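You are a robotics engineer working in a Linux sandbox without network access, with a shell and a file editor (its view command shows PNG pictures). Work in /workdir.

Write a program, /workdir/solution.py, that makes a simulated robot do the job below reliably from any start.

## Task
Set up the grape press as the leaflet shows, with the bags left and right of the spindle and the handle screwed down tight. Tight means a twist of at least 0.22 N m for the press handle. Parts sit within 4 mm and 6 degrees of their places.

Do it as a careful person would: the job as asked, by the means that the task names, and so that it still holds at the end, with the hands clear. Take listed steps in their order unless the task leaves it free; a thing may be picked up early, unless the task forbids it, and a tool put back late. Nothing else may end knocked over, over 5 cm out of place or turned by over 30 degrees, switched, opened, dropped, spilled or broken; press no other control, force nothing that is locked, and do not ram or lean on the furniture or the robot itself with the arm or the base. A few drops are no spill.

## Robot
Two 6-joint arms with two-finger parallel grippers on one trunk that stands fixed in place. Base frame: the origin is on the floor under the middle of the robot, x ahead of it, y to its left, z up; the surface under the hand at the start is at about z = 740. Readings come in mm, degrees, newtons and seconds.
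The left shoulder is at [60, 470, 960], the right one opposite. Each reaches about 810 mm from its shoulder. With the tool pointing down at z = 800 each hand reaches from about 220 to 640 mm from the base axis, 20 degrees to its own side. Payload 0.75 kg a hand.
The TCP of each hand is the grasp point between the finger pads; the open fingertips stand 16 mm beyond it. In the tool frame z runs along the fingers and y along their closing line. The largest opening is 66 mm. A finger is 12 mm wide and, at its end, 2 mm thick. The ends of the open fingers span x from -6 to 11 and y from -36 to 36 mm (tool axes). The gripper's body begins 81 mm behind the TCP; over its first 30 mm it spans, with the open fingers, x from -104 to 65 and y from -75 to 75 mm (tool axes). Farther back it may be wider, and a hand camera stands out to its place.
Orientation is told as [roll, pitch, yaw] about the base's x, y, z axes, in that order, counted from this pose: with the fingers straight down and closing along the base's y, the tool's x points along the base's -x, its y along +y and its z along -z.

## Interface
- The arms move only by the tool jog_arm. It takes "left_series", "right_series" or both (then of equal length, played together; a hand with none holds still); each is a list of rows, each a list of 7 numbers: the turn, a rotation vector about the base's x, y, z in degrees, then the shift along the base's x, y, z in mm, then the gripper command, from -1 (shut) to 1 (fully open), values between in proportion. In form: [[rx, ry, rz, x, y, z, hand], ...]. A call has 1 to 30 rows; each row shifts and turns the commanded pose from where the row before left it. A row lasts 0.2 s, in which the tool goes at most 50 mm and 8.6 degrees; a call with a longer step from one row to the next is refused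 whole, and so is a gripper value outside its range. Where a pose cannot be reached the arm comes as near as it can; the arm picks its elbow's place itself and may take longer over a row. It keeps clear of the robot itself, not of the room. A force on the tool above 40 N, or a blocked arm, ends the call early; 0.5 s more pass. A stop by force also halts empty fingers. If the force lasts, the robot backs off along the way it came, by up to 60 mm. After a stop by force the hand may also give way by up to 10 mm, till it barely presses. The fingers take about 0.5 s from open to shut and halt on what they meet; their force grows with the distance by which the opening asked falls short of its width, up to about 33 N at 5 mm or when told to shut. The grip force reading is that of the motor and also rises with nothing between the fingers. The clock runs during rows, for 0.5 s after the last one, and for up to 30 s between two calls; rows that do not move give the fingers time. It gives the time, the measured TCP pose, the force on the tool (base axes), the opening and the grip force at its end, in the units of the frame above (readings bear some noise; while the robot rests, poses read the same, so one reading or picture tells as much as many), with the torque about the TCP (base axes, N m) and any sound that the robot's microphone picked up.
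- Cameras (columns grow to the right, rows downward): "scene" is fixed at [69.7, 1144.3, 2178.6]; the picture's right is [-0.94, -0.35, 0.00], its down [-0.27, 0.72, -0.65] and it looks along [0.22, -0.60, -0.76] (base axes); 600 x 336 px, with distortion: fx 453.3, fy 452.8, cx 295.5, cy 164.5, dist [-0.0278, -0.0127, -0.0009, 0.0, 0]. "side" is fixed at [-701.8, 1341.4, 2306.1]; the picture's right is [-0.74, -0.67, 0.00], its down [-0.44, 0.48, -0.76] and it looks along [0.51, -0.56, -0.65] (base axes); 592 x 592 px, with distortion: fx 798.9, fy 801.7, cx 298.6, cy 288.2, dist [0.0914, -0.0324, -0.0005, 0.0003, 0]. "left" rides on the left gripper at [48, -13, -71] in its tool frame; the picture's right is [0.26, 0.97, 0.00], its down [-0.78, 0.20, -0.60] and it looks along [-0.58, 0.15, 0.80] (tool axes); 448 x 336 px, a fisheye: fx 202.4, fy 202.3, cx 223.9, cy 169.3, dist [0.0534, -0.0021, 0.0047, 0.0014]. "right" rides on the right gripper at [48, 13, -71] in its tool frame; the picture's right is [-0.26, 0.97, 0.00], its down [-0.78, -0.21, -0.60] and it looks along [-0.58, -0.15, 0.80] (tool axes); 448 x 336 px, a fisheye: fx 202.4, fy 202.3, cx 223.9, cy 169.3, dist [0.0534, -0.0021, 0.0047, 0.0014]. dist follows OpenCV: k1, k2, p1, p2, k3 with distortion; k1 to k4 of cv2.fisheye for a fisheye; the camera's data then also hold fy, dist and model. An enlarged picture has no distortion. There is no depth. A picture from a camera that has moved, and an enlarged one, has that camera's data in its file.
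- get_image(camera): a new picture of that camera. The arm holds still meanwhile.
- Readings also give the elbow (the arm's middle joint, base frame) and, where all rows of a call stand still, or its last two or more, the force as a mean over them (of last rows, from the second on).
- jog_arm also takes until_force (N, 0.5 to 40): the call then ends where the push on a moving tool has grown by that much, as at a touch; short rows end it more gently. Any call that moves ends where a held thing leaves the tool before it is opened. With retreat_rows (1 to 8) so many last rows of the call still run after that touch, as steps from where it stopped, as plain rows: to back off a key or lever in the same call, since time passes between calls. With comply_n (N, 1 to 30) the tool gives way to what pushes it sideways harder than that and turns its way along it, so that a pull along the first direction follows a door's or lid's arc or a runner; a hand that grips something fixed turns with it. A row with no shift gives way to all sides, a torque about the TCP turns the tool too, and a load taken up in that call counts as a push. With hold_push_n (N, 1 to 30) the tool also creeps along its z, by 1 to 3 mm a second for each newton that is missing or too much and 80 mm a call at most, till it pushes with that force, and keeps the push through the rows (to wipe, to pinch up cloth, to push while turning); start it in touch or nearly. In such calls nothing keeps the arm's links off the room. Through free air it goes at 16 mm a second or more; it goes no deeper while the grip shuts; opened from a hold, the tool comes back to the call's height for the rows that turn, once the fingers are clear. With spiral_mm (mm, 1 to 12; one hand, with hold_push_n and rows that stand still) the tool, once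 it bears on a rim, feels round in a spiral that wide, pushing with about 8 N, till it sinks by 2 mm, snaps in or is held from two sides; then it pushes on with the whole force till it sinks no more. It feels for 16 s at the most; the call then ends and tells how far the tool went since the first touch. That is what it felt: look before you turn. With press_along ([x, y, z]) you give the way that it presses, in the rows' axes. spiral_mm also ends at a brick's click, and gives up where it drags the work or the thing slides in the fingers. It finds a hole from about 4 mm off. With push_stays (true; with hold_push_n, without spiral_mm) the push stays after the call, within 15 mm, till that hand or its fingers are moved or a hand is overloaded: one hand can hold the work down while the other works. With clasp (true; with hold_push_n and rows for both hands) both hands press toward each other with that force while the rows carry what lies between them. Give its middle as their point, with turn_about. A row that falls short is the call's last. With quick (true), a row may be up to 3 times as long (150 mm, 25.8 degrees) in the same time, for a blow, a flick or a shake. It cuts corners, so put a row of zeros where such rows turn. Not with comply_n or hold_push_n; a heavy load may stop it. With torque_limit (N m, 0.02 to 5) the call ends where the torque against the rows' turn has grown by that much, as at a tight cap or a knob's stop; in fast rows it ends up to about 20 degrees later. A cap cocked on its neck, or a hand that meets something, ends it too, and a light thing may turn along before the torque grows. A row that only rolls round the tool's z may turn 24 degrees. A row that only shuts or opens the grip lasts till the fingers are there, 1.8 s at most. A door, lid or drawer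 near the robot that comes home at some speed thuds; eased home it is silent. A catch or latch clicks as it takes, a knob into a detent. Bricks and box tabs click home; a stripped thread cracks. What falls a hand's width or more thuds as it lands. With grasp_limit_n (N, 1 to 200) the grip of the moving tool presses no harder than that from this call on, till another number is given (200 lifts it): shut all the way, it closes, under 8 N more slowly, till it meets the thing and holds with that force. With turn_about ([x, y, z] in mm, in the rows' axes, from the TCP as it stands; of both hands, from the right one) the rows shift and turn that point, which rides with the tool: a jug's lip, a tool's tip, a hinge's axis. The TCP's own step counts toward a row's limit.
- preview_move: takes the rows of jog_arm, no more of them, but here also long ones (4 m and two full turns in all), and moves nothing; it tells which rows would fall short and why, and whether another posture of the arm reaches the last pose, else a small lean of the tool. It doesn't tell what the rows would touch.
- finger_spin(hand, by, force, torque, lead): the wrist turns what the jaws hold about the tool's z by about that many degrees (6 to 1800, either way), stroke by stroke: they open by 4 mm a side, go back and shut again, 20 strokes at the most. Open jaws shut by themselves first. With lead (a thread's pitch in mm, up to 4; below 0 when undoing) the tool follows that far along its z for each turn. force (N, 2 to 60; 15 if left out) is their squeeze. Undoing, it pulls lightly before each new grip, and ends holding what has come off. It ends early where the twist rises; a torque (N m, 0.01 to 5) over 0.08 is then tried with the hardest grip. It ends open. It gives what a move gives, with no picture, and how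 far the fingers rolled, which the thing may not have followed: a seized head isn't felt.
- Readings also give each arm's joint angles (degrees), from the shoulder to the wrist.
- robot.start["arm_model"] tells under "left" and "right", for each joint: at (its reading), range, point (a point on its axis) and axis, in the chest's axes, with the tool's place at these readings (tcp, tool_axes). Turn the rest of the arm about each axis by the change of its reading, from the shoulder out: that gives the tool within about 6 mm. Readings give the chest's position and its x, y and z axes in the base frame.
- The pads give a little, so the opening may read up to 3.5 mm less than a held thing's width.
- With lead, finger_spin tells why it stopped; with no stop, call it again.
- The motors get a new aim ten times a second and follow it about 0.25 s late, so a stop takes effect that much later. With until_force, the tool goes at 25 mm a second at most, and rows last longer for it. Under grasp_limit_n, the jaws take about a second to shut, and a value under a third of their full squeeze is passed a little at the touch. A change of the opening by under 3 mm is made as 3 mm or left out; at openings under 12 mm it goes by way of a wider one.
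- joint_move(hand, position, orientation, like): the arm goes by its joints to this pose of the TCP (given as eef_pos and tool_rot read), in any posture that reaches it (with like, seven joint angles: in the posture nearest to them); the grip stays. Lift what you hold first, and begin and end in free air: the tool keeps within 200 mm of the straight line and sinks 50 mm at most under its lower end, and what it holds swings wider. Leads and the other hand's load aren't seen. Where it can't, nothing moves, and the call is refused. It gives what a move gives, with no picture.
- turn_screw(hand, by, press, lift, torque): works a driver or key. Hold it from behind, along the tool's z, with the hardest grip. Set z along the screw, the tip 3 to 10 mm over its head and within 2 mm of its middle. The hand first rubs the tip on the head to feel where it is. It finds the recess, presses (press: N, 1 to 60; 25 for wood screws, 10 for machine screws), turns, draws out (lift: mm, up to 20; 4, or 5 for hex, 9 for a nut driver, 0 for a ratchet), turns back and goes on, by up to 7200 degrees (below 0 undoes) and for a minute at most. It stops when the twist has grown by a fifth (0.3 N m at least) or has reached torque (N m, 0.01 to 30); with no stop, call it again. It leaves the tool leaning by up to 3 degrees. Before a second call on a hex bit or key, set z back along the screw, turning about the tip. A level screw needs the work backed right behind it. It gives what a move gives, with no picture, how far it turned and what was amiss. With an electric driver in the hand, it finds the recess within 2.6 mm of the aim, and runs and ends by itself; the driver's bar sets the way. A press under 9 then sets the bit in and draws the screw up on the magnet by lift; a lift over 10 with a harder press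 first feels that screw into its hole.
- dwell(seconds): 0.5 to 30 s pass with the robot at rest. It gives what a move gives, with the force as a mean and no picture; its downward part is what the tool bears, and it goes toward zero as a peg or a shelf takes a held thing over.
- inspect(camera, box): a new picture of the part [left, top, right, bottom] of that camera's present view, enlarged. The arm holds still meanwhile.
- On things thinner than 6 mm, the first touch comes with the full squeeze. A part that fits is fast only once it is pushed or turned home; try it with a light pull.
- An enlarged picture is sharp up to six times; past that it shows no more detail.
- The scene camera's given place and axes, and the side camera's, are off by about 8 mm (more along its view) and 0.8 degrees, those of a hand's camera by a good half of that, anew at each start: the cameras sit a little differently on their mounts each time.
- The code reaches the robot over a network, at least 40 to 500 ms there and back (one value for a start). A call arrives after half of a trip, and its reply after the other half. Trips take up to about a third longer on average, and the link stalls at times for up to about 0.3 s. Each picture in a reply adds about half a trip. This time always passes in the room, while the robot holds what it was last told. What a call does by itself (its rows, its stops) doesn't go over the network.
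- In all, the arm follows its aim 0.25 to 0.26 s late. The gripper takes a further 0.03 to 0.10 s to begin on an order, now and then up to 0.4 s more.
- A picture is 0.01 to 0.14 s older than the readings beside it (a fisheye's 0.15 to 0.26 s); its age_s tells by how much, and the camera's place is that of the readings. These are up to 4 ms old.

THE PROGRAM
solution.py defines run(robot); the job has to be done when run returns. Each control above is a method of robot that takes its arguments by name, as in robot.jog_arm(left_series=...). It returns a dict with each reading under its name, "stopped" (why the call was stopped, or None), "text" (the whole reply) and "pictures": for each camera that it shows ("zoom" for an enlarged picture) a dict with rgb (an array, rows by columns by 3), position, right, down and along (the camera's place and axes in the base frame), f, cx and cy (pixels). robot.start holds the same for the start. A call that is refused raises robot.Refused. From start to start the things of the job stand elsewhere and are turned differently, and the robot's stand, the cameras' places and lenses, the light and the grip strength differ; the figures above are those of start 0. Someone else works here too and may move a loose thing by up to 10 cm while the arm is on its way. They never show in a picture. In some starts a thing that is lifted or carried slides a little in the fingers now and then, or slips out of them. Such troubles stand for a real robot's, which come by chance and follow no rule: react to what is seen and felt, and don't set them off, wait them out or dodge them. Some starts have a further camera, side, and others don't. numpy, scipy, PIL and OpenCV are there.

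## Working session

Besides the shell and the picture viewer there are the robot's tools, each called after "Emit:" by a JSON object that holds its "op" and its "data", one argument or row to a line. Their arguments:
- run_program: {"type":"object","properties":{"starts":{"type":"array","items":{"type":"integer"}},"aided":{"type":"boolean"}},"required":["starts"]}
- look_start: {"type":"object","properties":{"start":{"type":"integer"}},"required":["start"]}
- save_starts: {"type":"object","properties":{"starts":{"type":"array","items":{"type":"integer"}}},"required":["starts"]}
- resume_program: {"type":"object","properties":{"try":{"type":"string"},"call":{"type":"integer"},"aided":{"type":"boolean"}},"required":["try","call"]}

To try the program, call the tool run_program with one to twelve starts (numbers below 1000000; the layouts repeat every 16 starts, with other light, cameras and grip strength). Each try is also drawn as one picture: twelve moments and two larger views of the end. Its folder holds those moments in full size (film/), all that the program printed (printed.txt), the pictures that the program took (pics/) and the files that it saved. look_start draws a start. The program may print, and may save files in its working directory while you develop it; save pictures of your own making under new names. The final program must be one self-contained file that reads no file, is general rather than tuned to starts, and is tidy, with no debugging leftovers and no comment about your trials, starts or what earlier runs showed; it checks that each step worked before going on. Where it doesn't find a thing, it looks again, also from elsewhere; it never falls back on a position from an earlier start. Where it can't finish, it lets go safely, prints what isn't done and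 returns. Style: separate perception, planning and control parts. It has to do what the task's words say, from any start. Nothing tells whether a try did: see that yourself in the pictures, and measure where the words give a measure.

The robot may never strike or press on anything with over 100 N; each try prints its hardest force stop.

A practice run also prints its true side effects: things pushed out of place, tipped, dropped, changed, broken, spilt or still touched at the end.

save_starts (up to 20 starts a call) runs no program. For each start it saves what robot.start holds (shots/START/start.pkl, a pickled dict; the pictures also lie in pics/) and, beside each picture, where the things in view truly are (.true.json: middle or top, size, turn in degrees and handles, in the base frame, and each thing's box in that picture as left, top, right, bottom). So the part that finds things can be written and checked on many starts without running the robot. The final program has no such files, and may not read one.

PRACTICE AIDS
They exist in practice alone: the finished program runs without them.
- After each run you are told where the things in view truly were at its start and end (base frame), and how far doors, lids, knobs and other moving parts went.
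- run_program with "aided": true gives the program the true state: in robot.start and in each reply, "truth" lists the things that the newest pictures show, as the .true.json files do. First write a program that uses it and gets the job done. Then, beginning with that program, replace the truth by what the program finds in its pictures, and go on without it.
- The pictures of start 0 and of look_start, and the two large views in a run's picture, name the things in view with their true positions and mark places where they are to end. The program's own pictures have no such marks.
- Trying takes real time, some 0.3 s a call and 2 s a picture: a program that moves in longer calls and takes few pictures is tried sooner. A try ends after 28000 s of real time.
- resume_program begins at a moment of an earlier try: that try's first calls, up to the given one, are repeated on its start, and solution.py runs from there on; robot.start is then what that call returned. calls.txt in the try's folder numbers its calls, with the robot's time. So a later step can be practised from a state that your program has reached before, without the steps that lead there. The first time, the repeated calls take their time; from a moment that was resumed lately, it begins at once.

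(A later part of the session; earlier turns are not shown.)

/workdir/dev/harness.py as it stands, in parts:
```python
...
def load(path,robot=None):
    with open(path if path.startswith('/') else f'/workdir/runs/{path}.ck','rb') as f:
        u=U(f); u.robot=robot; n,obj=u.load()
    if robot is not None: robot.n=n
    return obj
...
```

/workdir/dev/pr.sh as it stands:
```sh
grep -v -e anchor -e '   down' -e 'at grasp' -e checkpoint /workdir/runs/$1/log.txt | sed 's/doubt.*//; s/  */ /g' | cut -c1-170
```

```bash
cd /workdir; for s in 32 46 35; do echo "#### $s"; bash dev/pr.sh 028_start$s | head -60; done
```

```text
#### 32
The right arm goes on from its reckoned aim: it found no way there; nothing moved
== 0
bag call 141 right tilt 0 w 45 drop 0 cost 0.5 False
 close bag share 0.82 n 171 d [ 2. -1.5 -2. ] [ 0. 0. -0.8] 
 far 0 [ 4. 7.3 -10.7] [-0.01 -0. -1.8 -1.07 5.48 0.73] [ 1. 1. -1. -1. 1. 1.] [0. 0. 0. 0. 0. 0.] [1.1, 1.6, 3.5]
 far 1 [ 0.4 1.6 -9.9] [ 0.08 -0. -2.2 -0.58 4.18 0.84] [ 1. 1. -1. -1. 1. 1.] [-0. 0. -0.66 -0.39 2. 0.27] [-5.3, -4.3, 0.3]
Trying again: the right hand is held up by something.
 again bag share 0.74 n 140 d [-0.5 2.5 -2.6] [0.1 0. 2.2] 
bag call 158 right tilt 0 w 45 drop 0 cost 0.5 False
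 close bag share 0.80 n 165 d [ 0.1 -1.8 1.9] [ 0. 0.1 -1.6] 
 far 0 [ 2.7 4.5 -17.9] [ 0.3 -1. -2.22 -1.47 5.9 1.23] [ 1. -1. -1. -1. 1. 1.] [0. 0. 0. 0. 0. 0.] [-5.6, -5.0, 1.2]
 far 1 [ 0.4 -0. -18.5] [ 0.28 -1.15 -2.02 -0.7 4.4 0.73] [ 1. -1. -1. -1. 1. 1.] [ 0.08 -0.27 -0.59 -0.39 1.58 0.33] [-4.3, -4.8, -1.3]
 far 2 [ 1.2 0.6 -17.5] [ 0.24 -1.15 -1.8 -0.57 4.3 0.53] [ 1. -1. -1. -1. 1. 1.] [ 0.16 -0.58 -1.14 -0.58 2. 0.53] [-2.6, -2.5, -4.3]
 far 3 [ 3.3 1.6 -16.7] [ 0.19 -1.12 -1.67 -0.3 4.68 0.23] [ 1. -1. -1. -1. 1. 1.] [ 0.22 -0.91 -1.65 -0.74 2. 0.68] [1.3, 0.5, -6.1]
 far 4 [ 5.7 3.4 -11.2] [ 0.12 -0.79 -1.05 -0.08 4.17 0.13] [ 1. -1. -1. -1. 1. 1.] [ 0.28 -1.23 -2. -0.83 2. 0.74] [-0.6, -0.1, -5.8]
 far 5 [ 6. 5.1 -9.5] [ 0.06 -0.62 -1.02 -0.26 4.32 0.04] [ 1. -1. -1. -1. 1. 1.] [ 0.33 -1.54 -2. -0.86 2. 0.79] [1.7, 0.7, -6.0]
 far 6 [ 7. 6.4 -6.8] [-0.02 -0.33 -0.97 -0.19 4.47 0.04] [ 1. -1. -1. -1. 1. 1.] [ 0.35 -1.79 -2. -0.97 2. 0.81] [2.1, 2.7, -5.9]
Trying again: the right hand is held up by something.
 again bag share 0.64 n 153 d [0.8 3.9 2.7] [-0.1 -0.2 6.3] 
bag call 175 right tilt 0 w 45 drop 0 cost 0.5 False
 close bag share 0.80 n 152 d [-0.4 -3.8 -1.6] [-0. 0.1 -6.1] 
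 far 0 [ 0.8 3.1 -27.2] [ 0.19 -2.21 -2.02 -1.17 5.83 1. ] [ 1. -1. -1. -1. 1. 1.] [0. 0. 0. 0. 0. 0.] [3.7, 2.7, -4.6]
 far 1 [ -1.3 0.9 -26.1] [ 0.2 -1.91 -2.32 -1.06 5.32 1.19] [ 1. -1. -1. -1. 1. 1.] [ 0.03 -0.4 -0.37 -0.21 1.06 0.18] [1.7, 1.8, -5.9]
 far 2 [ -1.7 0. -22.3] [ 0.2 -1.69 -1.89 -0.89 4.13 0.68] [ 1. -1. -1. -1. 1. 1.] [ 0.07 -0.77 -0.81 -0.42 2. 0.41] [0.3, -0.3, -6.2]
 far 3 [ 1.1 1.4 -16.8] [ 0.22 -1.1 -1.72 -0.75 4.22 0.6 ] [ 1. -1. -1. -1. 1. 1.] [ 0.12 -1.15 -1.23 -0.61 2. 0.56] [-0.1, 0.4, -5.8]
 far 4 [ 4.1 3.3 -12.1] [ 0.21 -0.64 -1.54 -0.58 4.52 0.5 ] [ 1. -1. -1. -1. 1. 1.] [ 0.18 -1.47 -1.74 -0.84 2. 0.74] [0.8, -0.6, -5.4]
 far 5 [ 6.4 4.1 -8.5] [ 0.1 -0.47 -1.05 -0.05 4.19 -0. ] [ 1. -1. -1. -1. 1. 1.] [ 0.26 -1.71 -2. -1.06 2. 0.93] [0.2, 0.4, -6.6]
Trying again: the right hand is held up by something.
 again bag share 0.86 n 150 d [-1. 1.6 -2.8] [0.1 0. 0.7] 
bag call 192 right tilt 0 w 45 drop 0 cost 0.5 False
 close bag share 0.78 n 159 d [ 1.3 -1.8 1.3] [ 0.1 0. -0.3] 
 far 0 [ 3.6 7.3 -13.6] [ 0.01 -0. -2.44 -1.23 6.48 1.28] [ 1. 1. -1. -1. 1. 1.] [0. 0. 0. 0. 0. 0.] [-0.6, 0.4, 1.0]
 far 1 [ -0.1 1.4 -15.4] [ 0.05 -0.92 -1.74 -0.54 3.9 0.57] [ 1. -1. -1. -1. 1. 1.] [ 0. 0. -0.77 -0.39 2. 0.4 ] [-7.3, -6.3, 0.2]
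 far 2 [ 2.1 3. -15.2] [ 0.03 -0.93 -1.7 -0.44 4.56 0.06] [ 1. -1. -1. -1. 1. 1.] [ 0.02 -0.3 -1.33 -0.56 2. 0.59] [-4.4, -2.8, -1.7]
 far 3 [ 5.2 4.4 -11.9] [ 0.04 -0.93 -0.97 -0.22 4.18 -0.02] [ 1. -1. -1. -1. 1. 1.] [ 0.03 -0.59 -1.88 -0.71 2. 0.61] [-3.7, -2.7, -3.0]
 far 4 [ 6. 5.5 -11.6] [ 0.04 -0.9 -0.96 -0.35 4.48 -0.03] [ 1. -1. -1. -1. 1. 1.] [ 0.05 -0.93 -2. -0.79 2. 0.6 ] [1.8, 1.1, -4.0]
 far 5 [ 5.4 4.5 -11.2] [ 0.05 -0.84 -0.97 -0.23 4.19 0.26] [ 1. -1. -1. -1. 1. 1.] [ 0.06 -1.25 -2. -0.91 2. 0.59] [-0.1, 0.2, -5.1]
 far 6 [ 7.8 5.4 -7.5] [ 0.07 -0.42 -0.94 -0.02 4.49 0.18] [ 1. -1. -1. -1. 1. 1.] [ 0.08 -1.57 -2. -0.99 2. 0.69] [4.7, 4.1, -5.5]
Trying again: the right hand is held up by something.
 again bag share 0.83 n 165 d [-1.5 2.6 -2.8] [0.1 0. 0.4] 
bag call 209 right tilt 0 w 45 drop 0 cost 0.5 False
 close bag share 0.73 n 150 d [ 1.1 -2.6 2.2] [ 0. 0. -1.1] 
 far 0 [ 4. 5.3 -18. ] [ 0.24 -1.11 -2.04 -1.29 6.09 1.4 ] [-1. -1. -1. -1. 1. 1.] [0. 0. 0. 0. 0. 0.] [1.3, 1.2, 0.0]
 far 1 [ -0.5 -0.5 -19.4] [ 0.25 -1.19 -2.18 -0.67 4.44 0.4 ] [ 1. -1. -1. -1. 1. 1.] [ 0.06 -0.29 -0.53 -0.34 1.59 0.37] [-3.8, -3.2, -3.0]
 far 2 [ 0.4 0.4 -18.2] [ 0.23 -1.18 -1.91 -0.67 4.31 0.49] [ 1. -1. -1. -1. 1. 1.] [ 0.13 -0.59 -1.09 -0.51 2. 0.47] [-2.3, -1.5, -3.9]
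 far 3 [ 2.7 1.9 -17.3] [ 0.18 -1.14 -1.78 -0.46 4.8 0.28] [ 1. -1. -1. -1. 1. 1.] [ 0.19 -0.92 -1.62 -0.69 2. 0.6 ] [1.7, 0.2, -6.7]
 far 4 [ 5.1 3.9 -12.1] [ 0.06 -0.83 -1.2 -0.18 4.4 0.19] [ 1. -1. -1. -1. 1. 1.] [ 0.24 -1.24 -2. -0.82 2. 0.68] [0.2, -0.5, -5.4]
 far 5 [ 6.1 4.8 -8.8] [ 0.01 -0.49 -1.08 -0.06 4.33 -0.02] [ 1. -1. -1. -1. 1. 1.] [ 0.26 -1.55 -2. -0.89 2. 0.75] [2.0, 1.2, -5.4]
 far 6 [ 6.3 4.9 -5.9] [-0.03 0. -1.37 0.05 4.52 -0.1 ] [ 1. -1. -1. -1. 1. 1.] [ 0.27 -1.76 -2. -0.91 2. 0.74] [0.7, -0.4, -7.2]
Trying again: the right hand is held up by something.
 again bag share 0.81 n 165 d [-0.8 2.9 -2.6] [ 0.1 -0. 1.5] 
bag call 226 right tilt 0 w 45 drop 0 cost 0.5 False
 close bag share 0.76 n 156 d [ 0.4 -2.7 3.4] [ 0. 0.2 -1.4] 
 far 0 [ 3.7 6.4 -18.2] [ 0.15 -1.23 -1.87 -1.39 5.98 1.6 ] [ 1. -1. -1. -1. 1. 1.] [0. 0. 0. 0. 0. 0.] [1.0, 1.1, 0.4]
 far 1 [ -0.1 0.6 -19.8] [ 0.16 -1.28 -2.08 -0.67 4.62 0.61] [ 1. -1. -1. -1. 1. 1.] [ 0.04 -0.31 -0.47 -0.35 1.52 0.41] [-2.2, -1.8, -1.9]
 far 2 [ 0.3 1.1 -18.4] [ 0.13 -1.24 -1.83 -0.61 4.3 0.59] [ 1. -1. -1. -1. 1. 1.] [ 0.08 -0.64 -1. -0.52 2. 0.56] [-2.0, -1.7, -5.4]
 far 3 [ 3.1 2.7 -16.3] [ 0.08 -1.22 -1.4 -0.32 4.42 0.19] [ 1. -1. -1. -1. 1. 1.] [ 0.11 -0.97 -1.5 -0.69 2. 0.72] [-0.4, -1.5, -5.4]
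 far 4 [ 4.8 4.3 -12. ] [ 0.08 -0.84 -1.14 -0.4 4.29 0.2 ] [ 1. -1. -1. -1. 1. 1.] [ 0.13 -1.34 -1.91 -0.79 2. 0.77] [0.7, 0.8, -6.2]
 far 5 [ 6.4 5.4 -8.3] [ 0.07 -0.46 -1.03 -0.33 4.39 0.19] [ 1. -1. -1. -1. 1. 1.] [ 0.17 -1.64 -2. -0.93 2. 0.85] [2.6, 2.1, -4.8]
Trying again: the right hand is held up by something.
#### 46
The right arm goes on from its reckoned aim: it found no way there; nothing moved
== 0
bag call 139 left tilt 45 w 43 drop 0 cost 3.2 True
 close bag share 0.12 n 23 d [-2. -2.4 0.1] [-0. -0. -4.5] 
Trying again: the bag is not where it was.
 again bag share 0.73 n 210 d [-14.5 -94.3 0. ] [0. 0. 7.7] 
bag call 149 right tilt 0 w 45 drop 0 cost 0.5 False
 close bag share 0.83 n 177 d [ 8.6 6.8 -2.8] [ 0. -0.2 -12. ] 
 far 0 [ 0.9 0.3 -23. ] [ 0.16 -1.9 -2.16 -0.28 5.65 0.53] [ 1. 1. -1. -1. 1. 1.] [0. 0. 0. 0. 0. 0.] [-5.1, -5.4, 1.5]
 far 1 [ -0.2 -0.2 -18.5] [ 0.11 -1.39 -1.96 -0.28 4.58 0.15] [ 1. -1. -1. -1. 1. 1.] [ 0.03 -0.41 -0.47 -0.06 1.23 0.12] [0.8, 0.1, -6.0]
 far 2 [ 1.1 1. -13.1] [ 0.08 -0.93 -1.49 -0.21 3.83 0.03] [ 1. -1. -1. -1. 1. 1.] [ 0.06 -0.79 -1. -0.14 2. 0.16] [1.0, 0.5, -6.0]
 far 3 [ 3.9 4.2 -8.5] [ 0.06 -0.51 -1.15 -0.32 4.03 0.42] [ 1. -1. -1. -1. 1. 1.] [ 0.09 -1.14 -1.56 -0.22 2. 0.17] [0.5, 0.1, -6.4]
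 far 4 [ 7.1 6.1 -5.2] [-0. -0.28 -0.79 0.1 4.2 -0.06] [ 1. -1. -1. -1. 1. 1.] [ 0.12 -1.39 -2. -0.37 2. 0.37] [1.5, 0.3, -6.9]
Trying again: the right hand is held up by something.
 again bag share 0.75 n 149 d [ 1.4 3.9 -1.5] [0.1 0. 2.9] 
bag call 166 right tilt 0 w 45 drop 0 cost 0.5 False
 close bag share 0.82 n 187 d [ 0.2 -0. 2.4] [ 0.1 -0. -0.4] 
 far 0 [ 5. 6.3 -6.8] [ 0.06 -0. -1.48 -0.65 5. 0.73] [ 1. 1. -1. -1. 1. 1.] [0. 0. 0. 0. 0. 0.] [0.7, 0.8, 4.0]
 far 1 [ 2.4 1.7 -8.3] [ 0.06 -0. -1.76 -0.02 4.15 -0.26] [ 1. 1. -1. -1. 1. 1.] [ 0.03 0. -0.7 -0.31 2. 0.34] [-3.5, -4.4, 0.3]
Trying again: the right hand is held up by something.
 again bag share 0.62 n 108 d [-1.6 0.2 2. ] [-0.2 0.2 7.2] 
bag call 183 right tilt 0 w 45 drop 0 cost 0.5 False
 close bag share 0.82 n 183 d [ 2.5 2. -1.8] [-0. 0. -6.2] 
 far 0 [ 1.1 -0.3 -23.8] [ 0.37 -1.91 -2.25 -0.68 5.72 0.59] [ 1. 1. -1. -1. 1. 1.] [0. 0. 0. 0. 0. 0.] [-4.6, -5.4, 1.6]
 far 1 [ -0.8 -1.2 -19.2] [ 0.11 -1.37 -2.12 -0.19 4.51 -0.03] [ 1. -1. -1. -1. 1. 1.] [ 0.08 -0.4 -0.47 -0.14 1.2 0.12] [0.8, -0.2, -7.5]
 far 2 [ 0.5 -0. -14.6] [ 0.09 -1.07 -1.55 -0.11 3.69 0.25] [ 1. -1. -1. -1. 1. 1.] [ 0.11 -0.76 -1.02 -0.19 2. 0.12] [2.3, 2.3, -5.6]
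 far 3 [ 3.1 3.6 -10. ] [-0.01 -0.49 -1.51 -0.17 4.38 -0.01] [ 1. -1. -1. -1. 1. 1.] [ 0.14 -1.12 -1.55 -0.23 2. 0.2 ] [1.5, 1.3, -5.2]
 far 4 [ 5.6 5.9 -5.6] [-0.01 -0.35 -0.73 -0.18 3.79 -0.11] [ 1. -1. -1. -1. 1. 1.] [ 0.13 -1.34 -2. -0.31 2. 0.2 ] [0.9, -0.2, -6.2]
Trying again: the right hand is held up by something.
 again bag share 0.66 n 117 d [-2.5 1. 1.8] [ 0. -0. 10.7] 
bag call 200 right tilt 0 w 45 drop 0 cost 0.5 False
 close bag share 0.86 n 191 d [ 4.3 2.2 -1.9] [-0. 0. -9.] 
 far 0 [ 0.9 0.1 -23.5] [ 0.3 -1.74 -2.46 -0.61 6. 0.52] [ 1. 1. -1. -1. 1. 1.] [0. 0. 0. 0. 0. 0.] [-6.4, -5.8, 1.0]
 far 1 [ -0.1 -1. -19.7] [ 0.22 -1.45 -2.06 -0.37 4.62 0.14] [ 1. -1. -1. -1. 1. 1.] [ 0.06 -0.37 -0.52 -0.13 1.28 0.11] [1.7, 1.7, -6.2]
 far 2 [ 0.9 0.2 -14.2] [ 0.19 -0.92 -1.7 -0.32 3.98 0.2 ] [ 1. -1. -1. -1. 1. 1.] [ 0.12 -0.74 -1.05 -0.22 2. 0.15] [1.3, 0.6, -6.1]
 far 3 [ 4.1 3.9 -9.6] [ 0.02 -0.59 -1.24 -0.1 4.2 -0.08] [ 1. -1. -1. -1. 1. 1.] [ 0.18 -1.06 -1.64 -0.34 2. 0.21] [0.7, 1.4, -5.7]
 far 4 [ 5.3 5.6 -5.6] [-0.05 -0.24 -0.92 -0.07 3.92 0.23] [ 1. -1. -1. -1. 1. 1.] [ 0.19 -1.32 -2. -0.38 2. 0.18] [2.2, 2.3, -6.5]
Trying again: the right hand is held up by something.
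 again bag share 0.75 n 149 d [ 1.7 2.1 -2.1] [ 0.1 -0. 2.3] 
bag call 217 right tilt 0 w 45 drop 0 cost 0.5 False
 close bag share 0.87 n 224 d [0.3 0. 2.1] [-0. -0.1 -0.3] 
 far 0 [ 3.8 6.3 -9. ] [ 0.01 -0. -2.13 -0.77 5.81 0.42] [ 1. 1. -1. -1. 1. 1.] [0. 0. 0. 0. 0. 0.] [-1.3, -0.5, 1.2]
 far 1 [ 2.5 2.9 -6.1] [ 0.02 -0. -1.44 -0.19 3.65 0.2 ] [ 1. 1. -1. -1. 1. 1.] [ 0.01 0. -0.92 -0.33 2. 0.18] [-5.7, -4.3, 0.7]
Trying again: the right hand is held up by something.
 again bag share 0.70 n 147 d [ 2.3 1.5 -2.2] [ 0.1 -0. 0.8] 
bag call 234 right tilt 0 w 45 drop 0 cost 0.5 False
 close bag share 0.87 n 200 d [-1.4 0.4 1.9] [0.1 0. 0.9] 
 far 0 [ 4.9 5.3 -8. ] [ 0.1 -0. -1.65 -0.49 5.08 0.29] [ 1. 1. -1. -1. 1. -1.] [0. 0. 0. 0. 0. 0.] [-0.7, -1.5, 2.6]
 far 1 [ 1.4 2.1 -6.4] [ 0.11 -0. -1.46 -0.47 3.32 0.2 ] [ 1. 1. -1. -1. 1. 1.] [ 0.05 0. -0.76 -0.23 2. 0.13] [-4.9, -5.5, 0.8]
Trying again: the right hand is held up by something.
 again bag share 0.67 n 119 d [ 3.1 0.1 -0.9] [-0.1 -0.1 -1.9] 
bag call 251 right tilt 0 w 45 drop 0 cost 0.5 False
 close bag share 0.85 n 195 d [-2. 1.5 1.4] [0.1 0.1 3.2] 
 far 0 [ 4.5 4.8 -10.4] [ 0.14 -0. -1.9 -0.58 5.47 0.43] [ 1. 1. -1. -1. 1. -1.] [0. 0. 0. 0. 0. 0.] [-2.9, -2.3, 2.8]
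 far 1 [ 0.8 2. -9. ] [ 0.09 -0. -2.03 -0.57 4.22 0.35] [ 1. 1. -1. -1. 1. 1.] [ 0.06 0. -0.77 -0.24 2. 0.17] [-4.2, -3.3, -0.5]
Trying again: the right hand is held up by something.
 again bag share 0.75 n 141 d [ 0.8 1.8 -2.3] [ 0.1 -0. 1.9] 
bag call 268 right tilt 0 w 45 drop 0 cost 0.5 False
 close bag share 0.85 n 218 d [0.2 0.1 1.8] [-0. -0.1 -0.1] 
 far 0 [ 4.1 5.6 -8.6] [ 0.15 -0. -1.58 -0.89 4.91 0.64] [ 1. 1. -1. -1. 1. 1.] [0. 0. 0. 0. 0. 0.] [0.9, 1.1, 3.1]
#### 35
== 0
bag call 138 right tilt 0 w 45 drop 0 cost 0.5 False
 close bag share 0.81 n 190 d [ 1.5 1.2 -3.1] [-0.1 -0.2 -0.1] 
 close bag share 0.81 n 189 d [ 0.2 -0.3 0.1] [-0. -0. -0.1] 
 shut 45.2 for 45.4 [ 0.3 0.3 -0.6]
 STOPPED 152 stopped in row 12 (right hand): the held thing left the tool; the commanded pose is now the measured one
Trying again: the right arm stopped: stopped in row 12 (right hand): the held thing left the tool; the commanded pose is now the measured one.
 again bag share 0.35 n 75 d [16.9 8.1 0. ] [ 0.4 1.1 -156.5] 
bag call 161 right tilt 60 w 43 drop 0 cost 3.3 True
 close bag share 0.38 n 82 d [ -8.1 -16.9 -1. ] [ 0.1 -0.2 22.1] 
Trying again: the bag is not where it was.
 again bag share 0.38 n 73 d [ 12.5 -27.9 0. ] [ 0. 0. 40.1] 
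bag call 170 right tilt 20 w 45 drop 0 cost 1.2 False
 close bag share 0.62 n 104 d [-14.2 6.4 -0.6] [ -0.8 0.6 -17.8] 
 close bag share 0.64 n 107 d [-0.8 0.9 -0.6] [-0. 0. -0.] 
 shut 0.0 for 45.4 [ 0. -0.6 0.4]
Trying again: the fingers did not shut on the bag.
 again bag share 0.33 n 80 d [ 2.1 16.2 1.2] [ 0.6 -0.8 -21.3] 
bag call 186 right tilt 60 w 43 drop 0 cost 3.3 True
 close bag share 0.33 n 56 d [ 1.9 -6.6 -2. ] [-0. -0. 1.9] 
Trying again: the bag is not where it was.
 again bag share 0.34 n 61 d [ 2.7 1.9 -0. ] [ 0. -0. 0.9] 
bag call 196 right tilt 60 w 43 drop 0 cost 3.3 True
 close bag share 0.31 n 63 d [-7.8 -1.7 -0.9] [-0. -0.1 4. ] 
Trying again: the bag is not where it was.
 again bag share 0.35 n 157 d [ 10.3 -10.5 -0. ] [-0. 0. 38.9] 
bag call 208 right tilt 20 w 45 drop 0 cost 1.3 False
 close bag share 0.60 n 157 d [-18.2 -7.7 -1.8] [ -1.6 1.1 -18.5] 
 close bag share 0.64 n 108 d [ 1.7 0.4 -0.2] [ 0.2 -0.2 -0.1] 
 shut 0.0 for 45.4 [-1.1 -1.2 -1.8]
Trying again: the fingers did not shut on the bag.
 again bag share 0.38 n 78 d [10.5 23.1 2. ] [ 1. -1.3 -18.1] 
bag call 226 right tilt 55 w 43 drop 0 cost 3.3 True
 close bag share 0.29 n 61 d [ 1. -0.4 1.9] [-0.1 -0. 4.9] 
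Trying again: the bag is not where it was.
 again bag share 0.39 n 71 d [19.6 -3. -0. ] [ 0. 0. -149.6] 
bag call 236 left tilt 45 w 43 drop 0 cost 2.3 True
 close bag share 0.26 n 45 d [-3.7 4.6 -0.1] [-0. -0. -1.] 
Trying again: the bag is not where it was.
 again bag share 0.49 n 110 d [-0.2 -0.5 -0. ] [-0. 0. -0.1] 
bag call 248 left tilt 45 w 43 drop 0 cost 2.3 True
 close bag share 0.26 n 45 d [-3.6 5.1 0.1] [-0. -0. -0.8] 
Trying again: the bag is not where it was.
 again bag share 0.47 n 102 d [-0.1 0.4 0. ] [-0. 0. -0.1] 
bag call 260 left tilt 45 w 43 drop 0 cost 2.3 True
 close bag share 0.29 n 49 d [-3.2 4.2 -0.1] [ 0. -0. -0.4] 
Trying again: the bag is not where it was.
 again bag share 0.49 n 110 d [ 0.5 -0.7 -0. ] [-0. 0. -0.2] 
bag call 272 left tilt 45 w 43 drop 0 cost 2.3 True
 close bag share 0.27 n 46 d [-4.1 5.1 0. ] [-0. -0. -0.3] 
Trying again: the bag is not where it was.
 again bag share 0.48 n 103 d [-0.3 0.6 0. ] [ 0. -0. 0.3] 
bag call 284 left tilt 45 w 43 drop 0 cost 2.3 True
 close bag share 0.26 n 47 d [-3.2 4.5 -0.6] [ 0. 0. -0.8] 
Trying again: the bag is not where it was.
Not done: the bag does not get into its place.
wall 1180 cpu 235 MB 217 {'jog_arm': (126, 563), 'joint_move': (3, 3), 'dwell': (93, 120), 'get_image': (30, 51), 'inspect': (41, 75)}
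```

```bash
cd /workdir; for s in 33 36 38 39 40 41 43 44 47; do echo "#### $s"; grep -e STOPPED -e Trying -e SOUND -e "goes on" -e "Not done" -e "again" runs/028_start$s/log.txt | cut -c1-150 | sed 's/doubt.*//' | head -24; done
```

```text
#### 33
Trying again: the hoop is not where it was.
   again hoop share 0.64 n 132 d [-59.9 -47.4   0. ] [-0.  -0.   1.1] 
#### 36
Trying again: the bag is not where it was.
   again bag share 0.44 n 109 d [-15.6 -76.2   0. ] [ 0.  -0.  -6.1] 
#### 38
Trying again: the right arm finds no free way.
Trying again: the right arm finds no free way.
Trying again: the right arm finds no free way.
Trying again: the right arm finds no free way.
Trying again: the right arm finds no free way.
Trying again: the right arm finds no free way.
Trying again: the spacer is not where it was.
   again spacer share 0.88 n 290 d [-68.9  30.2   0. ] [ 0.  -0.   0.7] 
#### 39
   STOPPED 153 stopped in row 5 (right hand): the held thing left the tool; the commanded pose is now the measured one
Trying again: the right arm stopped: stopped in row 5 (right hand): the held thing left the tool; the commanded pose is now the measured one.
   again bag share 0.96 n 204 d [-1.6 -6.3 -1.5] [ 0.1 -0.  -3.1] 
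Trying again: the right hand is held up by something.
Trying again: the right hand is held up by something.
Trying again: the handle is not where it was.
Trying again: the handle is not where it was.
Trying again: the right hand is held up by something.
Not done: the handle is not screwed down tight.
#### 40
Trying again: the handle is not where it was.
#### 41
Not done: no hand can bring the washer to its place.
#### 43
Trying again: the stave is not where it was.
   again stave share 0.66 n 439 d [0.3 2.3 1.3] [ 0.2 -0.   0.9] 
Trying again: the handle is not where it was.
Trying again: the handle is not where it was.
#### 44
   STOPPED 151 stopped in row 5 (right hand): the held thing left the tool; the commanded pose is now the measured one
Trying again: the right arm stopped: stopped in row 5 (right hand): the held thing left the tool; the commanded pose is now the measured one.
   again bag share 0.76 n 161 d [ 0.2 -0.9 -1.8] [-0.  0. -4.] 
Trying again: the right hand is held up by something.
Trying again: the right hand is held up by something.
Trying again: the right hand is held up by something.
Trying again: the right hand is held up by something.
Trying again: the right hand is held up by something.
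Trying again: the spacer has slid in the fingers.
   STOPPED 1015 stopped in row 7 (right hand): the force on the tool passed its limit at 40 N (the readings are from after the stop); the commanded po
Trying again: the right arm stopped: stopped in row 7 (right hand): the force on the tool passed its limit at 40 N (the readings are from after the st
Trying again: the spacer is not where it was.
   again spacer share 0.90 n 289 d [-0.7  4.2 -0.7] [-0.  -0.  -0.1] 
Trying again: the spacer is not where it was.
   again spacer share 0.93 n 298 d [ 0.6  0.7 -0.6] [-0.  -0.1 -0.1] 
Trying again: the left hand is held up by something.
   again spacer share 0.90 n 290 d [2.4 4.1 0.9] [ 0.  -0.1 -0. ] 
   STOPPED 1183 stopped in row 3 (left hand): the force on the tool passed its limit at 40 N (the readings are from after the stop); the commanded pos
Trying again: the left arm stopped: stopped in row 3 (left hand): the force on the tool passed its limit at 40 N (the readings are from after the stop
   again spacer share 0.90 n 224 d [-0.4 -0.  -0.1] [0. 0. 0.] 
Not done: no hand can bring the washer to its place.
#### 47
Trying again: the left hand is held up by something.
Not done: no hand can bring the washer to its place.
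```

```bash
cd /workdir; for s in 39 43 40; do echo "#### $s"; bash dev/pr.sh 028_start$s | sed -n '/== 15/,$p' | grep -v '^ turned' | head -70; done
```

```text
#### 39
== 15
handle call 1247 right tilt 30 w 34 drop 0 cost 0.7 True
 close handle share 0.77 n 295 d [-0.8 0.9 -1.7] [-0.1 0. -0.5] 
 close handle share 0.74 n 280 d [-0. 0.4 -0.2] [-0. 0.1 -0. ] 
 shut 31.8 for 34 [ 0.5 0.3 -0.5]
 held handle share 0.56 n 325 d [-1.2 -0.8 0.6] [-0. 0.7 0. ] 
 far 0 [ 0.9 -0.8 -8.3] [ 0.08 -0.68 -0.19 0.08 0.25 -0.11] [ 1. -1. 1. -1. -1. 1.] [ 0.07 -0.09 0.66 0.02 -0.66 0.02] [16.8, 13.1, 0.2]
 held handle share 0.63 n 344 d [-0. -0.4 0.3] [-0.3 -0. -0. ] 
 peck IN [-0. 0.3 3.2] [-0.6 -0.7 -3.1] [-0.3 -0.5 -8. ]
 let go at [-0.4 -0.1 0.9]
 placed handle share 0.65 n 493 d [-0.1 0.4 -0.6] [0.1 0. 0.1] 
The handle sits 0.7 mm and 0.1 degrees from its place.
 placed handle share 0.73 n 257 d [0.6 0.2 0. ] [-0. 0.1 0.2] 
 placed handle share 0.60 n 168 d [-0.6 -0.2 -0.1] [-0.2 0. 2.7] 
 handle z 947.1 sweep -92 yaw -52
 placed handle share 0.57 n 168 d [-0.2 -0.2 -0. ] [-0.3 -0.1 3.1] 
 handle z 945.6 sweep -93 yaw 129
 placed handle share 0.60 n 185 d [-0.1 -0.1 0.1] [-0. 0.1 3.2] 
 handle z 944.1 sweep -92 yaw -52
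 placed handle share 0.59 n 179 d [ 0. 0. -0.] [0. 0.1 3.5] 
 handle z 942.5 sweep -92 yaw 129
 placed handle share 0.60 n 183 d [-0. -0. 0.1] [0.1 0.1 2.8] 
 handle z 941.1 sweep -93 yaw -51
 placed handle share 0.59 n 173 d [-0.1 -0.1 0.1] [-0.1 0. 2.5] 
 handle z 939.6 sweep -92 yaw 128
 placed handle share 0.52 n 166 d [-0.1 0.1 0.1] [-0. -0. 4.2] 
 handle z 938.2 sweep -94 yaw -50
 placed handle share 0.60 n 171 d [ 0.1 -0. 0.1] [-0. 0. 3.7] 
 handle z 936.7 sweep -92 yaw 128
twist left 60 12 call 1369
 close handle share 0.55 n 192 d [ 2.4 -0.4 1. ] [0.1 0. 0.8] 
 far 0 [-3.2 0.1 7.6] [-0.23 1.51 -1.85 0.81 0.9 -1.23] [-1. 1. -1. -1. -1. 1.] [0. 0. 0. 0. 0. 0.] [-1.0, 1.3, 2.5]
 close handle share 0.63 n 171 d [-0.5 0.7 -0. ] [ 0.9 0.9 -0. ] 
 far 2 [ 0.1 1.6 -5.2] [ 0.02 -0. -0.72 0.54 0.21 -0.4 ] [ 1. 1. -1. -1. 1. 1.] [-0.25 1.38 -2. 0.48 1.07 -0.81] [7.2, -8.2, 1.5]
 far 3 [-2.1 0.8 -6.9] [ 0.01 0. -0.78 -0.75 -0.1 0.58] [ 1. 1. -1. 1. 1. -1.] [-0.24 1.38 -2. 0.86 1.22 -1.1 ] [-6.0, 8.1, -1.8]
 shut 33.3 for 34 [-0.4 0.2 -3.1]
twist right 50 70 call 1395
 close handle share 0.60 n 204 d [-2.3 3. -0.9] [-0.3 -0.2 3. ] 
 close handle share 0.55 n 170 d [-0.4 1.4 -0.3] [-0.3 -0.3 1. ] 
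 shut 33.7 for 34 [-0.1 0.2 -0.7]
twist right 45 70 call 1423
 close handle share 0.85 n 308 d [ 0.4 -3.5 0.5] [-0.1 0.1 -2.8] 
 close handle share 0.85 n 313 d [-0.4 0.2 -0.1] [ 0. -0. -0.1] 
 shut 32.9 for 34 [ 1.1 -0.4 -0.4]
twist right 40 50 call 1451
 close handle share 0.54 n 143 d [-6.1 -3.3 0.7] [-0. -0. -1.7] 
 far 0 [-12.1 -21.5 -7. ] [ 12.8 -18.55 27.4 -33.42 -42.16 -130.29] [ 1. -1. 1. 1. -1. -1.] [ 0.15 -0.05 0.21 -0.42 -0.11 0.56] [-11.1, -6.3, -0.5]
Trying again: the right hand is held up by something.
twist right 40 50 call 1482
 close handle share 0.26 n 95 d [-3.8 0.9 -0.5] [0.1 0. 7.2] 
Trying again: the handle is not where it was.
twist right 40 50 call 1489
 close handle share 0.47 n 169 d [ 2.5 0.1 -0.6] [-0. -0. -2.6] 
Trying again: the handle is not where it was.
twist right 40 50 call 1495
 close handle share 0.51 n 190 d [6.9 2. 0.1] [ 0. -0. -1.6] 
 far 0 [-50.2 -59.4 86.7] [ 3.99 6.76 10.48 -0.66 -33.08 -116.43] [-1. 1. 1. 1. -1. -1.] [0. 0. 0. 0. 0. 0.] [-0.6, -0.6, 2.0]
 far 1 [-49.6 -58.8 83.1] [ 3.96 6.44 10.36 -0.67 -32.9 -117.33] [-1. 1. 1. 1. -1. -1.] [ 0.17 0.29 0.45 -0.03 -1.42 -2. ] [-7.4, -5.0, -1.7]
 far 2 [-49.6 -59.4 79.3] [ 4.1 6.78 9.01 -0.97 -31.77 -116.03] [-1. 1. 1. 1. -1. -1.] [ 0.35 0.57 0.91 -0.06 -2. -2. ] [2.7, 1.2, 4.2]
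 far 3 [-54.3 -61.1 74.2] [ 4.27 7.04 7.85 -1.68 -32.2 -117.65] [-1. 1. 1. 1. -1. -1.] [ 0.53 0.88 1.31 -0.1 -2. -2. ] [1.6, 1.0, 3.6]
 far 4 [-54.8 -63.3 64.6] [ 4.31 6.48 7.29 -1.28 -32.38 -113.74] [-1. 1. 1. 1. -1. -1.] [ 0.72 1.2 1.67 -0.18 -2. -2. ] [-8.4, -5.3, -3.0]
 far 5 [-60.6 -68.7 64.5] [ 5.11 7.36 5.9 -2.88 -33.27 -119.33] [-1. 1. 1. 1. -1. -1.] [ 0.93 1.51 2. -0.24 -2. -2. ] [-4.8, -3.1, -0.3]
 far 6 [-58.8 -61.6 55. ] [ 4.2 6.3 5.87 -1.98 -31.91 -111.93] [-1. 1. 1. 1. -1. -1.] [ 1.16 1.83 2. -0.37 -2. -2. ] [-2.5, -2.4, -0.1]
Trying again: the right hand is held up by something.
Not done: the handle is not screwed down tight.
wall 4101 cpu 130 MB 342 {'jog_arm': (866, 2824), 'joint_move': (3, 3), 'dwell': (260, 404), 'get_image': (19, 30), 'inspect': (376, 647)}
#### 43
== 15
handle call 1022 right tilt 45 w 34 drop 0 cost 1.0 True
 close handle share 0.57 n 205 d [-0.4 3. -0.4] [-0.1 0.1 -0.2] 
 close handle share 0.65 n 250 d [ 0.4 0.7 -0.6] [ 0.1 -0.1 0.5] 
 shut 32.0 for 34 [-0.5 0.2 -0.5]
 held handle share 0.58 n 308 d [-0.8 -1.3 0.1] [ 0.2 -0.3 -0. ] 
 held handle share 0.62 n 327 d [ 0.3 -0.1 -0.2] [ 0.1 -0.3 -0. ] 
 peck out [-0.1 0.3 5.3] [1. 1.4 2.4] [0.2 1.1 0.1] [ 0.3 0.3 -1.1]
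 peck IN [-0.1 0.3 0.9] [0.2 0.5 0.5] [-0.9 -0.1 -3.1] [-0. 0.1 -4.9]
 let go at [0.2 0.2 3.9]
 placed handle share 0.60 n 455 d [ 0.3 -0.1 -0.5] [ 0.2 -0.1 0.5] 
The handle sits 0.6 mm and 0.5 degrees from its place.
 placed handle share 0.56 n 207 d [0.1 0.2 0.4] [ 0.3 0.4 -0.1] 
 placed handle share 0.55 n 201 d [0.4 0.1 0. ] [ 0.2 -0.2 4.2] 
 handle z 946.9 sweep -93 yaw -131
 placed handle share 0.59 n 220 d [ 0.1 0.1 -0. ] [ 0.1 -0. 6. ] 
 handle z 945.3 sweep -95 yaw 52
 placed handle share 0.59 n 216 d [ 0.2 0.1 -0.1] [ 0.1 -0.2 4.4] 
 handle z 943.6 sweep -93 yaw -130
 placed handle share 0.54 n 201 d [ 0. -0. 0.1] [-0.1 0.1 4.5] 
 handle z 942.1 sweep -95 yaw 52
 placed handle share 0.54 n 197 d [-0.1 -0.1 -0. ] [ 0.1 -0.1 4.5] 
 handle z 940.6 sweep -94 yaw -129
 placed handle share 0.55 n 204 d [-0.1 -0.1 0.1] [-0.1 -0. 3.7] 
 handle z 939.1 sweep -94 yaw 50
 placed handle share 0.55 n 195 d [0.1 0.2 0.1] [ 0.2 -0.2 4.4] 
 handle z 937.7 sweep -93 yaw -131
 placed handle share 0.53 n 147 d [-0.4 -0.5 0.3] [-0.7 -0. -1.7] 
 handle z 937.2 sweep 1 yaw 136
twist left 50 50 call 1154
 close handle share 0.57 n 193 d [ 1.4 -0.4 -0.5] [ 0.1 0.1 -1.2] 
 close handle share 0.47 n 140 d [ 0.3 -0.2 0.2] [ 0.1 0.2 -0.5] 
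Trying again: the handle is not where it was.
twist left 50 50 call 1163
 close handle share 0.58 n 199 d [-0.5 0.2 0.3] [-0.1 -0.1 1.3] 
 close handle share 0.48 n 143 d [-0.4 -0.1 -0.3] [-0. -0.1 0. ] 
Trying again: the handle is not where it was.
twist left 50 50 call 1172
 close handle share 0.60 n 201 d [-0.1 0.1 -0. ] [-0. 0.1 -0. ] 
 close handle share 0.51 n 155 d [-0.6 -0.3 0.3] [-0. -0. -0.1] 
 shut 33.6 for 34 [ 0. 0.2 -0.7]
twist right 50 50 call 1194
 close handle share 0.52 n 179 d [-0.9 1.9 0.1] [-0.1 0.1 -1. ] 
 close handle share 0.53 n 165 d [ 0.1 0.4 -0.2] [-0. -0. 0.2] 
 shut 33.2 for 34 [0.4 0.5 0.7]
twist right 50 30 call 1216
 close handle share 0.65 n 197 d [ 1.5 -0.4 -0.1] [-0. 0.1 -6.4] 
 close handle share 0.68 n 193 d [ 0.2 0. -0.1] [-0. -0.2 0. ] 
 shut 33.2 for 34 [-0. 0.2 -1.1]
The handle is tight: it took a twist of 0.60 N m.
The press is set up.
wall 3439 cpu 132 MB 344 {'jog_arm': (673, 2269), 'joint_move': (2, 2), 'dwell': (224, 342), 'get_image': (21, 35), 'inspect': (316, 562)}
#### 40
== 15
handle call 1000 right tilt 20 w 34 drop 0 cost 0.5 True
 close handle share 0.79 n 308 d [-0.2 -0.2 -1.9] [ 0. -0. 0.6] 
 close handle share 0.80 n 312 d [-0.3 0.6 -0.6] [ 0.2 -0. 0.1] 
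 shut 32.2 for 34 [-0.1 0.5 -0.9]
 held handle share 0.61 n 352 d [-0.4 0.1 0.9] [-0.2 0.1 -0.1] 
 far 0 [ 0.1 0.9 -5.8] [ 0.02 -0.89 0.6 -0.25 -0.45 0.4 ] [-1. -1. 1. -1. -1. 1.] [-0.02 -0.11 0.21 0.1 -0.11 -0.01] [16.1, 12.8, -0.2]
 held handle share 0.65 n 362 d [-0. -0.1 -0. ] [ 0.3 0.1 -0. ] 
 peck IN [0.2 0.3 5.3] [0.8 0.6 1.2] [-0.3 -0.3 -2.7] [-0.6 -0.2 -6.6]
 let go at [-0.8 -0.2 4.6]
 placed handle share 0.67 n 519 d [ 0.6 0. -0.4] [ 0.2 -0.2 0.1] 
The handle sits 0.7 mm and 0.3 degrees from its place.
 placed handle share 0.73 n 252 d [-0.6 -0.2 0. ] [-0.2 0.4 -0. ] 
 placed handle share 0.66 n 185 d [-0.1 -0.2 0. ] [0. 0.3 0.7] 
 handle z 947.3 sweep -88 yaw -52
 placed handle share 0.62 n 179 d [-0.2 -0. 0. ] [0.1 0.1 1.2] 
 handle z 945.9 sweep -88 yaw 127
 placed handle share 0.66 n 198 d [ 0. 0.4 -0.4] [0. 0.2 0.9] 
 handle z 943.9 sweep -88 yaw -53
 placed handle share 0.65 n 203 d [ 0. -0.3 0.2] [-0.1 0.1 1.2] 
 handle z 942.6 sweep -89 yaw 128
 placed handle share 0.65 n 199 d [-0. -0.1 0.1] [-0. 0.1 1.3] 
 handle z 941.2 sweep -89 yaw -51
 placed handle share 0.62 n 183 d [ 0. -0. 0.2] [ 0.1 -0.1 1.2] 
 handle z 939.9 sweep -88 yaw 128
 placed handle share 0.62 n 192 d [0. 0.1 0. ] [-0. -0.1 0.8] 
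 handle z 938.4 sweep -89 yaw -51
 placed handle share 0.64 n 184 d [-0.1 -0.1 0.2] [ 0.1 -0.1 0.9] 
 handle z 937.1 sweep -88 yaw 127
 placed handle share 0.57 n 175 d [-0.5 -0. -0.1] [-0.2 0.1 1.1] 
 handle z 936.5 sweep -27 yaw 66
twist right 30 70 call 1123
 close handle share 0.75 n 262 d [ 0.6 0.8 -0.1] [-0. -0.1 0.2] 
 close handle share 0.74 n 246 d [-0. 0.3 -0.5] [ 0.1 -0.1 -0.1] 
 shut 32.2 for 34 [ 0.3 -0.4 -0.6]
twist right 35 50 call 1149
 close handle share 0.58 n 181 d [ 1. -0.8 0.7] [-0. -0.2 -2.4] 
 close handle share 0.49 n 154 d [ 0.8 0. -0.6] [ 0.1 -0.2 0. ] 
Trying again: the handle is not where it was.
twist right 35 50 call 1159
 close handle share 0.59 n 193 d [-0.2 0.1 -0.1] [ 0. -0.1 -1.8] 
 close handle share 0.51 n 158 d [ 0.6 -0.2 -0.4] [ 0. -0.1 0.2] 
 shut 32.5 for 34 [-0.5 0.1 -1.2]
The handle is tight: it took a twist of 0.47 N m.
The press is set up.
wall 3117 cpu 91 MB 343 {'jog_arm': (638, 2100), 'joint_move': (2, 2), 'dwell': (212, 313), 'get_image': (18, 31), 'inspect': (312, 536)}
```

```bash
cd /workdir; python3 - <<'E'
import pickle,numpy as np
np.set_printoptions(suppress=True,linewidth=200,precision=1)
L=pickle.load(open('runs/028_start39/glides.pk','rb'))
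for g in L:
    if 1420<g['n']<1505: print(g['n'],g['hand'],'start',g['start'],'want',g['want'],'got',g['got'],g['force'])
E
grep -n -e '^14[4-9][0-9]' runs/028_start39/calls.txt | head -50 | cut -c1-200; bash dev/pr.sh 028_start39 | sed -n '/== 15/,$p' | grep -e turned -e twist
```

```text
1423 right start [ 38.9  28.9  82.2 -20.2  21.3  26. ] want [ 38.9  27.1  79.5 -16.9  25.5  22.5] got [ 38.9  27.9  78.7 -16.6  26.2  22.8] [1.2, 1.6, -5.6]
1429 right start [ 30.   30.9  68.   30.4  44.9 135.6] want [ 30.6  30.3  72.7  29.3  39.7 137.7] got [ 30.1  30.8  72.5  30.6  39.9 136.3] [13.5, 6.7, -1.1]
1430 right start [ 30.1  30.8  72.5  30.6  39.9 136.3] want [ 30.6  30.3  72.7  29.3  39.7 137.7] got [ 30.7  30.3  73.   29.3  39.3 137.8] [13.2, 8.0, -0.8]
1433 right start [ 30.8  30.2  73.   29.2  39.3 137.9] want [ 30.6  31.1  74.7  31.1  37.1 135.5] got [ 30.8  31.   74.5  31.2  37.2 135.6] [1.0, 0.9, 3.3]
1434 right start [ 30.8  31.   74.5  31.2  37.2 135.6] want [ 30.7  31.   75.1  31.1  36.6 135.4] got [ 30.8  31.1  75.   31.6  36.6 135.1] [2.3, 1.2, 4.3]
1435 right start [ 30.8  31.1  75.   31.6  36.6 135.1] want [ 30.7  31.1  74.8  31.1  37.1 135.4] got [ 30.8  31.3  74.9  30.4  37.4 135.8] [-7.8, -2.8, 0.5]
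1436 right start [ 30.8  31.3  74.9  30.4  37.4 135.8] want [ 30.6  31.3  74.3  30.9  37.7 135.6] got [ 30.6  31.3  73.8  31.2  38.  135.4] [-10.3, -4.1, -2.0]
1437 right start [ 30.6  31.3  73.8  31.2  38.  135.4] want [ 30.7  31.3  75.7  31.8  35.8 134.5] got [ 30.6  31.2  75.3  31.8  35.9 134.4] [2.1, 1.1, 3.3]
1438 right start [ 30.6  31.2  75.3  31.8  35.9 134.4] want [ 30.7  31.2  75.8  31.9  35.5 134.5] got [ 30.7  31.3  75.9  32.   35.3 134.2] [3.2, 1.1, 4.3]
1451 right start [ 23.   48.   46.2  44.6  74.2 103.7] want [ 23.   48.   40.6  43.7  78.4 107.7] got [ 22.5  61.2  13.3  44.6  96.4 105.6] [0.3, 0.8, -1.6]
1459 right start [ 22.9  60.7  12.8  41.6  99.3 102.3] want [ 33.6  29.7  70.9  14.   42.  -21.5] got [ 20.8  48.2  43.5  47.4  84.1 108.8] [-11.1, -6.3, -0.5]
1463 right start [ 20.8  48.2  43.5  47.4  84.1 108.8] want [ 33.6  29.7  70.9  14.   42.  -21.5] got [24.6 49.1 36.  39.5 89.  97.5] [-10.5, -5.7, -2.1]
1466 right start [24.6 49.1 36.  39.5 89.  97.5] want [ 33.6  29.7  70.9  14.   42.  -21.5] got [ 22.5  43.6  50.4  47.6  81.4 110.8] [-12.6, -5.6, -2.6]
1470 right start [ 22.5  43.6  50.4  47.6  81.4 110.8] want [ 33.6  29.7  70.9  14.   42.  -21.5] got [24.8 47.3 39.  38.8 88.4 94.7] [-4.7, -2.9, -0.4]
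1473 right start [24.8 47.3 39.  38.8 88.4 94.7] want [ 33.6  29.7  70.9  14.   42.  -21.5] got [24.9 46.9 39.9 38.8 87.8 94.4] [-5.9, -3.9, 0.4]
1476 right start [24.9 46.9 39.9 38.8 87.8 94.4] want [ 33.6  29.7  70.9  14.   42.  -21.5] got [24.8 47.2 39.4 38.8 88.3 94.8] [-15.0, -6.8, -2.8]
1479 right start [24.8 47.2 39.4 38.8 88.3 94.8] want [ 33.6  29.7  70.9  14.   42.  -21.5] got [24.7 46.7 40.3 38.9 87.9 93.9] [-17.1, -7.2, -3.8]
1480 right start [24.7 46.7 40.3 38.9 87.9 93.9] want [24.7 46.7 40.1 38.9 88.1 94. ] got [ 20.7   1.9 101.5  87.   42.7 171. ] [8.9, 2.0, 1.7]
1503 right start [30.6 24.2 57.4 11.3 76.1 97.9] want [ 33.8  30.9  68.7  12.3  42.4 -18.7] got [29.8 24.1 58.3 13.  75.4 97.7] [-0.6, -0.6, 2.0]
1440:1440 2451.1 s jog_arm
1441:1441 2452.7 s jog_arm
1442:1442 2453.7 s jog_arm
1443:1443 2454.7 s jog_arm
1444:1444 2455.7 s jog_arm
1445:1445 2456.7 s jog_arm
1446:1446 2457.7 s jog_arm
1447:1447 2458.7 s jog_arm
1448:1448 2459.7 s jog_arm
1449:1449 2462.1 s jog_arm
1450:1450 2464.1 s jog_arm
1451:1451 2465.5 s jog_arm
1452:1452 2467.6 s jog_arm
1453:1453 2468.9 s jog_arm
1454:1454 2470.1 s jog_arm
1455:1455 2471.4 s dwell
1456:1456 2471.7 s inspect
1457:1457 2476.0 s jog_arm
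1458:1458 2482.8 s jog_arm
1459:1459 2488.2 s jog_arm
1460:1460 2491.8 s jog_arm
1461:1461 2498.7 s jog_arm
1462:1462 2505.4 s jog_arm
1463:1463 2507.4 s jog_arm
1464:1464 2511.5 s jog_arm
1465:1465 2518.3 s jog_arm
1466:1466 2523.7 s jog_arm
1467:1467 2527.4 s jog_arm
1468:1468 2534.2 s jog_arm
1469:1469 2541.0 s jog_arm
1470:1470 2543.3 s jog_arm
1471:1471 2550.2 s jog_arm
1472:1472 2557.0 s jog_arm
1473:1473 2562.2 s jog_arm
1474:1474 2569.0 s jog_arm
1475:1475 2575.8 s jog_arm
1476:1476 2581.0 s jog_arm
1477:1477 2587.8 s jog_arm
1478:1478 2594.6 s jog_arm
1479:1479 2599.8 s jog_arm
1480:1480 2603.8 s jog_arm
1481:1481 2605.6 s dwell
1482:1482 2607.5 s dwell
1483:1483 2609.3 s jog_arm
1484:1484 2610.4 s jog_arm
1485:1485 2617.2 s jog_arm
1486:1486 2618.5 s dwell
1487:1487 2618.8 s inspect
1488:1488 2620.9 s dwell
1489:1489 2622.7 s dwell
twist left 60 12 call 1369
 turned 8 got 8.3 [-0.13, -0.28, 0.04] [14.9, -16.0, -1.8] [-0.3 -0. 0.1]
 turned 12 got 12.4 [0.1, -0.14, 0.01] [-2.5, 1.5, 0.3] [-0.9 -0. 0.3]
twist right 50 70 call 1395
 turned 8 got 7.6 [0.16, 0.18, 0.21] [13.7, 5.0, 0.0] [ 0. -0.3 -0.7]
 turned 12 got 11.4 [0.0, 0.04, 0.23] [16.1, 5.1, 0.2] [ 0.3 -0.4 -0.8]
 turned 16 got 15.4 [-0.04, 0.11, 0.21] [15.2, 5.1, -0.5] [ 0.9 -0.4 -0.6]
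 turned 20 got 19.6 [0.01, 0.11, 0.2] [13.5, 4.1, -0.5] [ 1.2 -0.5 -0.7]
 turned 24 got 23.4 [0.11, 0.08, 0.21] [11.2, 2.8, -1.1] [ 1.5 -0.3 -0.7]
 turned 28 got 27.8 [0.04, 0.1, 0.14] [10.8, 3.9, 0.0] [ 1.8 -0.3 -0.6]
 turned 36 got 35.7 [0.01, 0.25, 0.19] [11.9, 5.4, -1.5] [ 2.3 -0.6 -0.7]
 turned 40 got 40.0 [0.06, 0.21, 0.14] [8.7, 3.0, -0.9] [ 2.6 -0.7 -0.7]
 turned 48 got 48.0 [0.04, 0.11, 0.16] [8.8, 4.5, -2.1] [ 3.1 -1. -0.7]
 turned 56 got 56.4 [-0.25, 0.16, 0.05] [9.1, 6.0, -0.7] [ 3.7 -1.5 -0.6]
 turned 64 got 64.9 [-0.03, 0.35, -0.01] [10.4, 6.5, 0.3] [ 4.3 -2.4 -0.6]
 turned 70 got 71.0 [0.04, 0.1, -0.02] [6.5, 4.1, -4.6] [ 3.2 -2.8 0. ]
twist right 45 70 call 1423
 turned 8 got 8.1 [0.05, 0.28, 0.11] [8.3, 4.5, 0.5] [ 0.3 0.3 -0.1]
 turned 16 got 16.3 [-0.02, 0.38, 0.05] [11.4, 7.0, -0.1] [ 0.5 0.1 -0.1]
 turned 24 got 17.0 [-0.08, 0.3, 0.07] [9.8, 7.2, 0.2] [0.5 0.4 0. ]
 turned 32 got 17.2 [-0.05, 0.2, 0.03] [9.2, 6.4, -0.7] [0.5 0.4 0.2]
 turned 40 got 16.9 [-0.38, 0.07, -0.02] [9.8, 8.5, 1.4] [0.7 0.5 0.2]
 turned 48 got 17.0 [-0.32, 0.12, 0.08] [10.4, 9.5, 0.0] [0.8 0.6 0.3]
 turned 56 got 16.9 [-0.37, 0.05, 0.0] [11.2, 9.4, -1.0] [0.9 0.6 0.3]
 turned 64 got 17.0 [-0.48, -0.06, -0.01] [8.4, 7.8, 0.6] [1.2 0.8 0.4]
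 turned 70 got 16.9 [-0.45, -0.07, -0.01] [8.7, 7.3, 1.0] [1.2 0.7 0.5]
twist right 40 50 call 1451
twist right 40 50 call 1482
twist right 40 50 call 1489
twist right 40 50 call 1495
```

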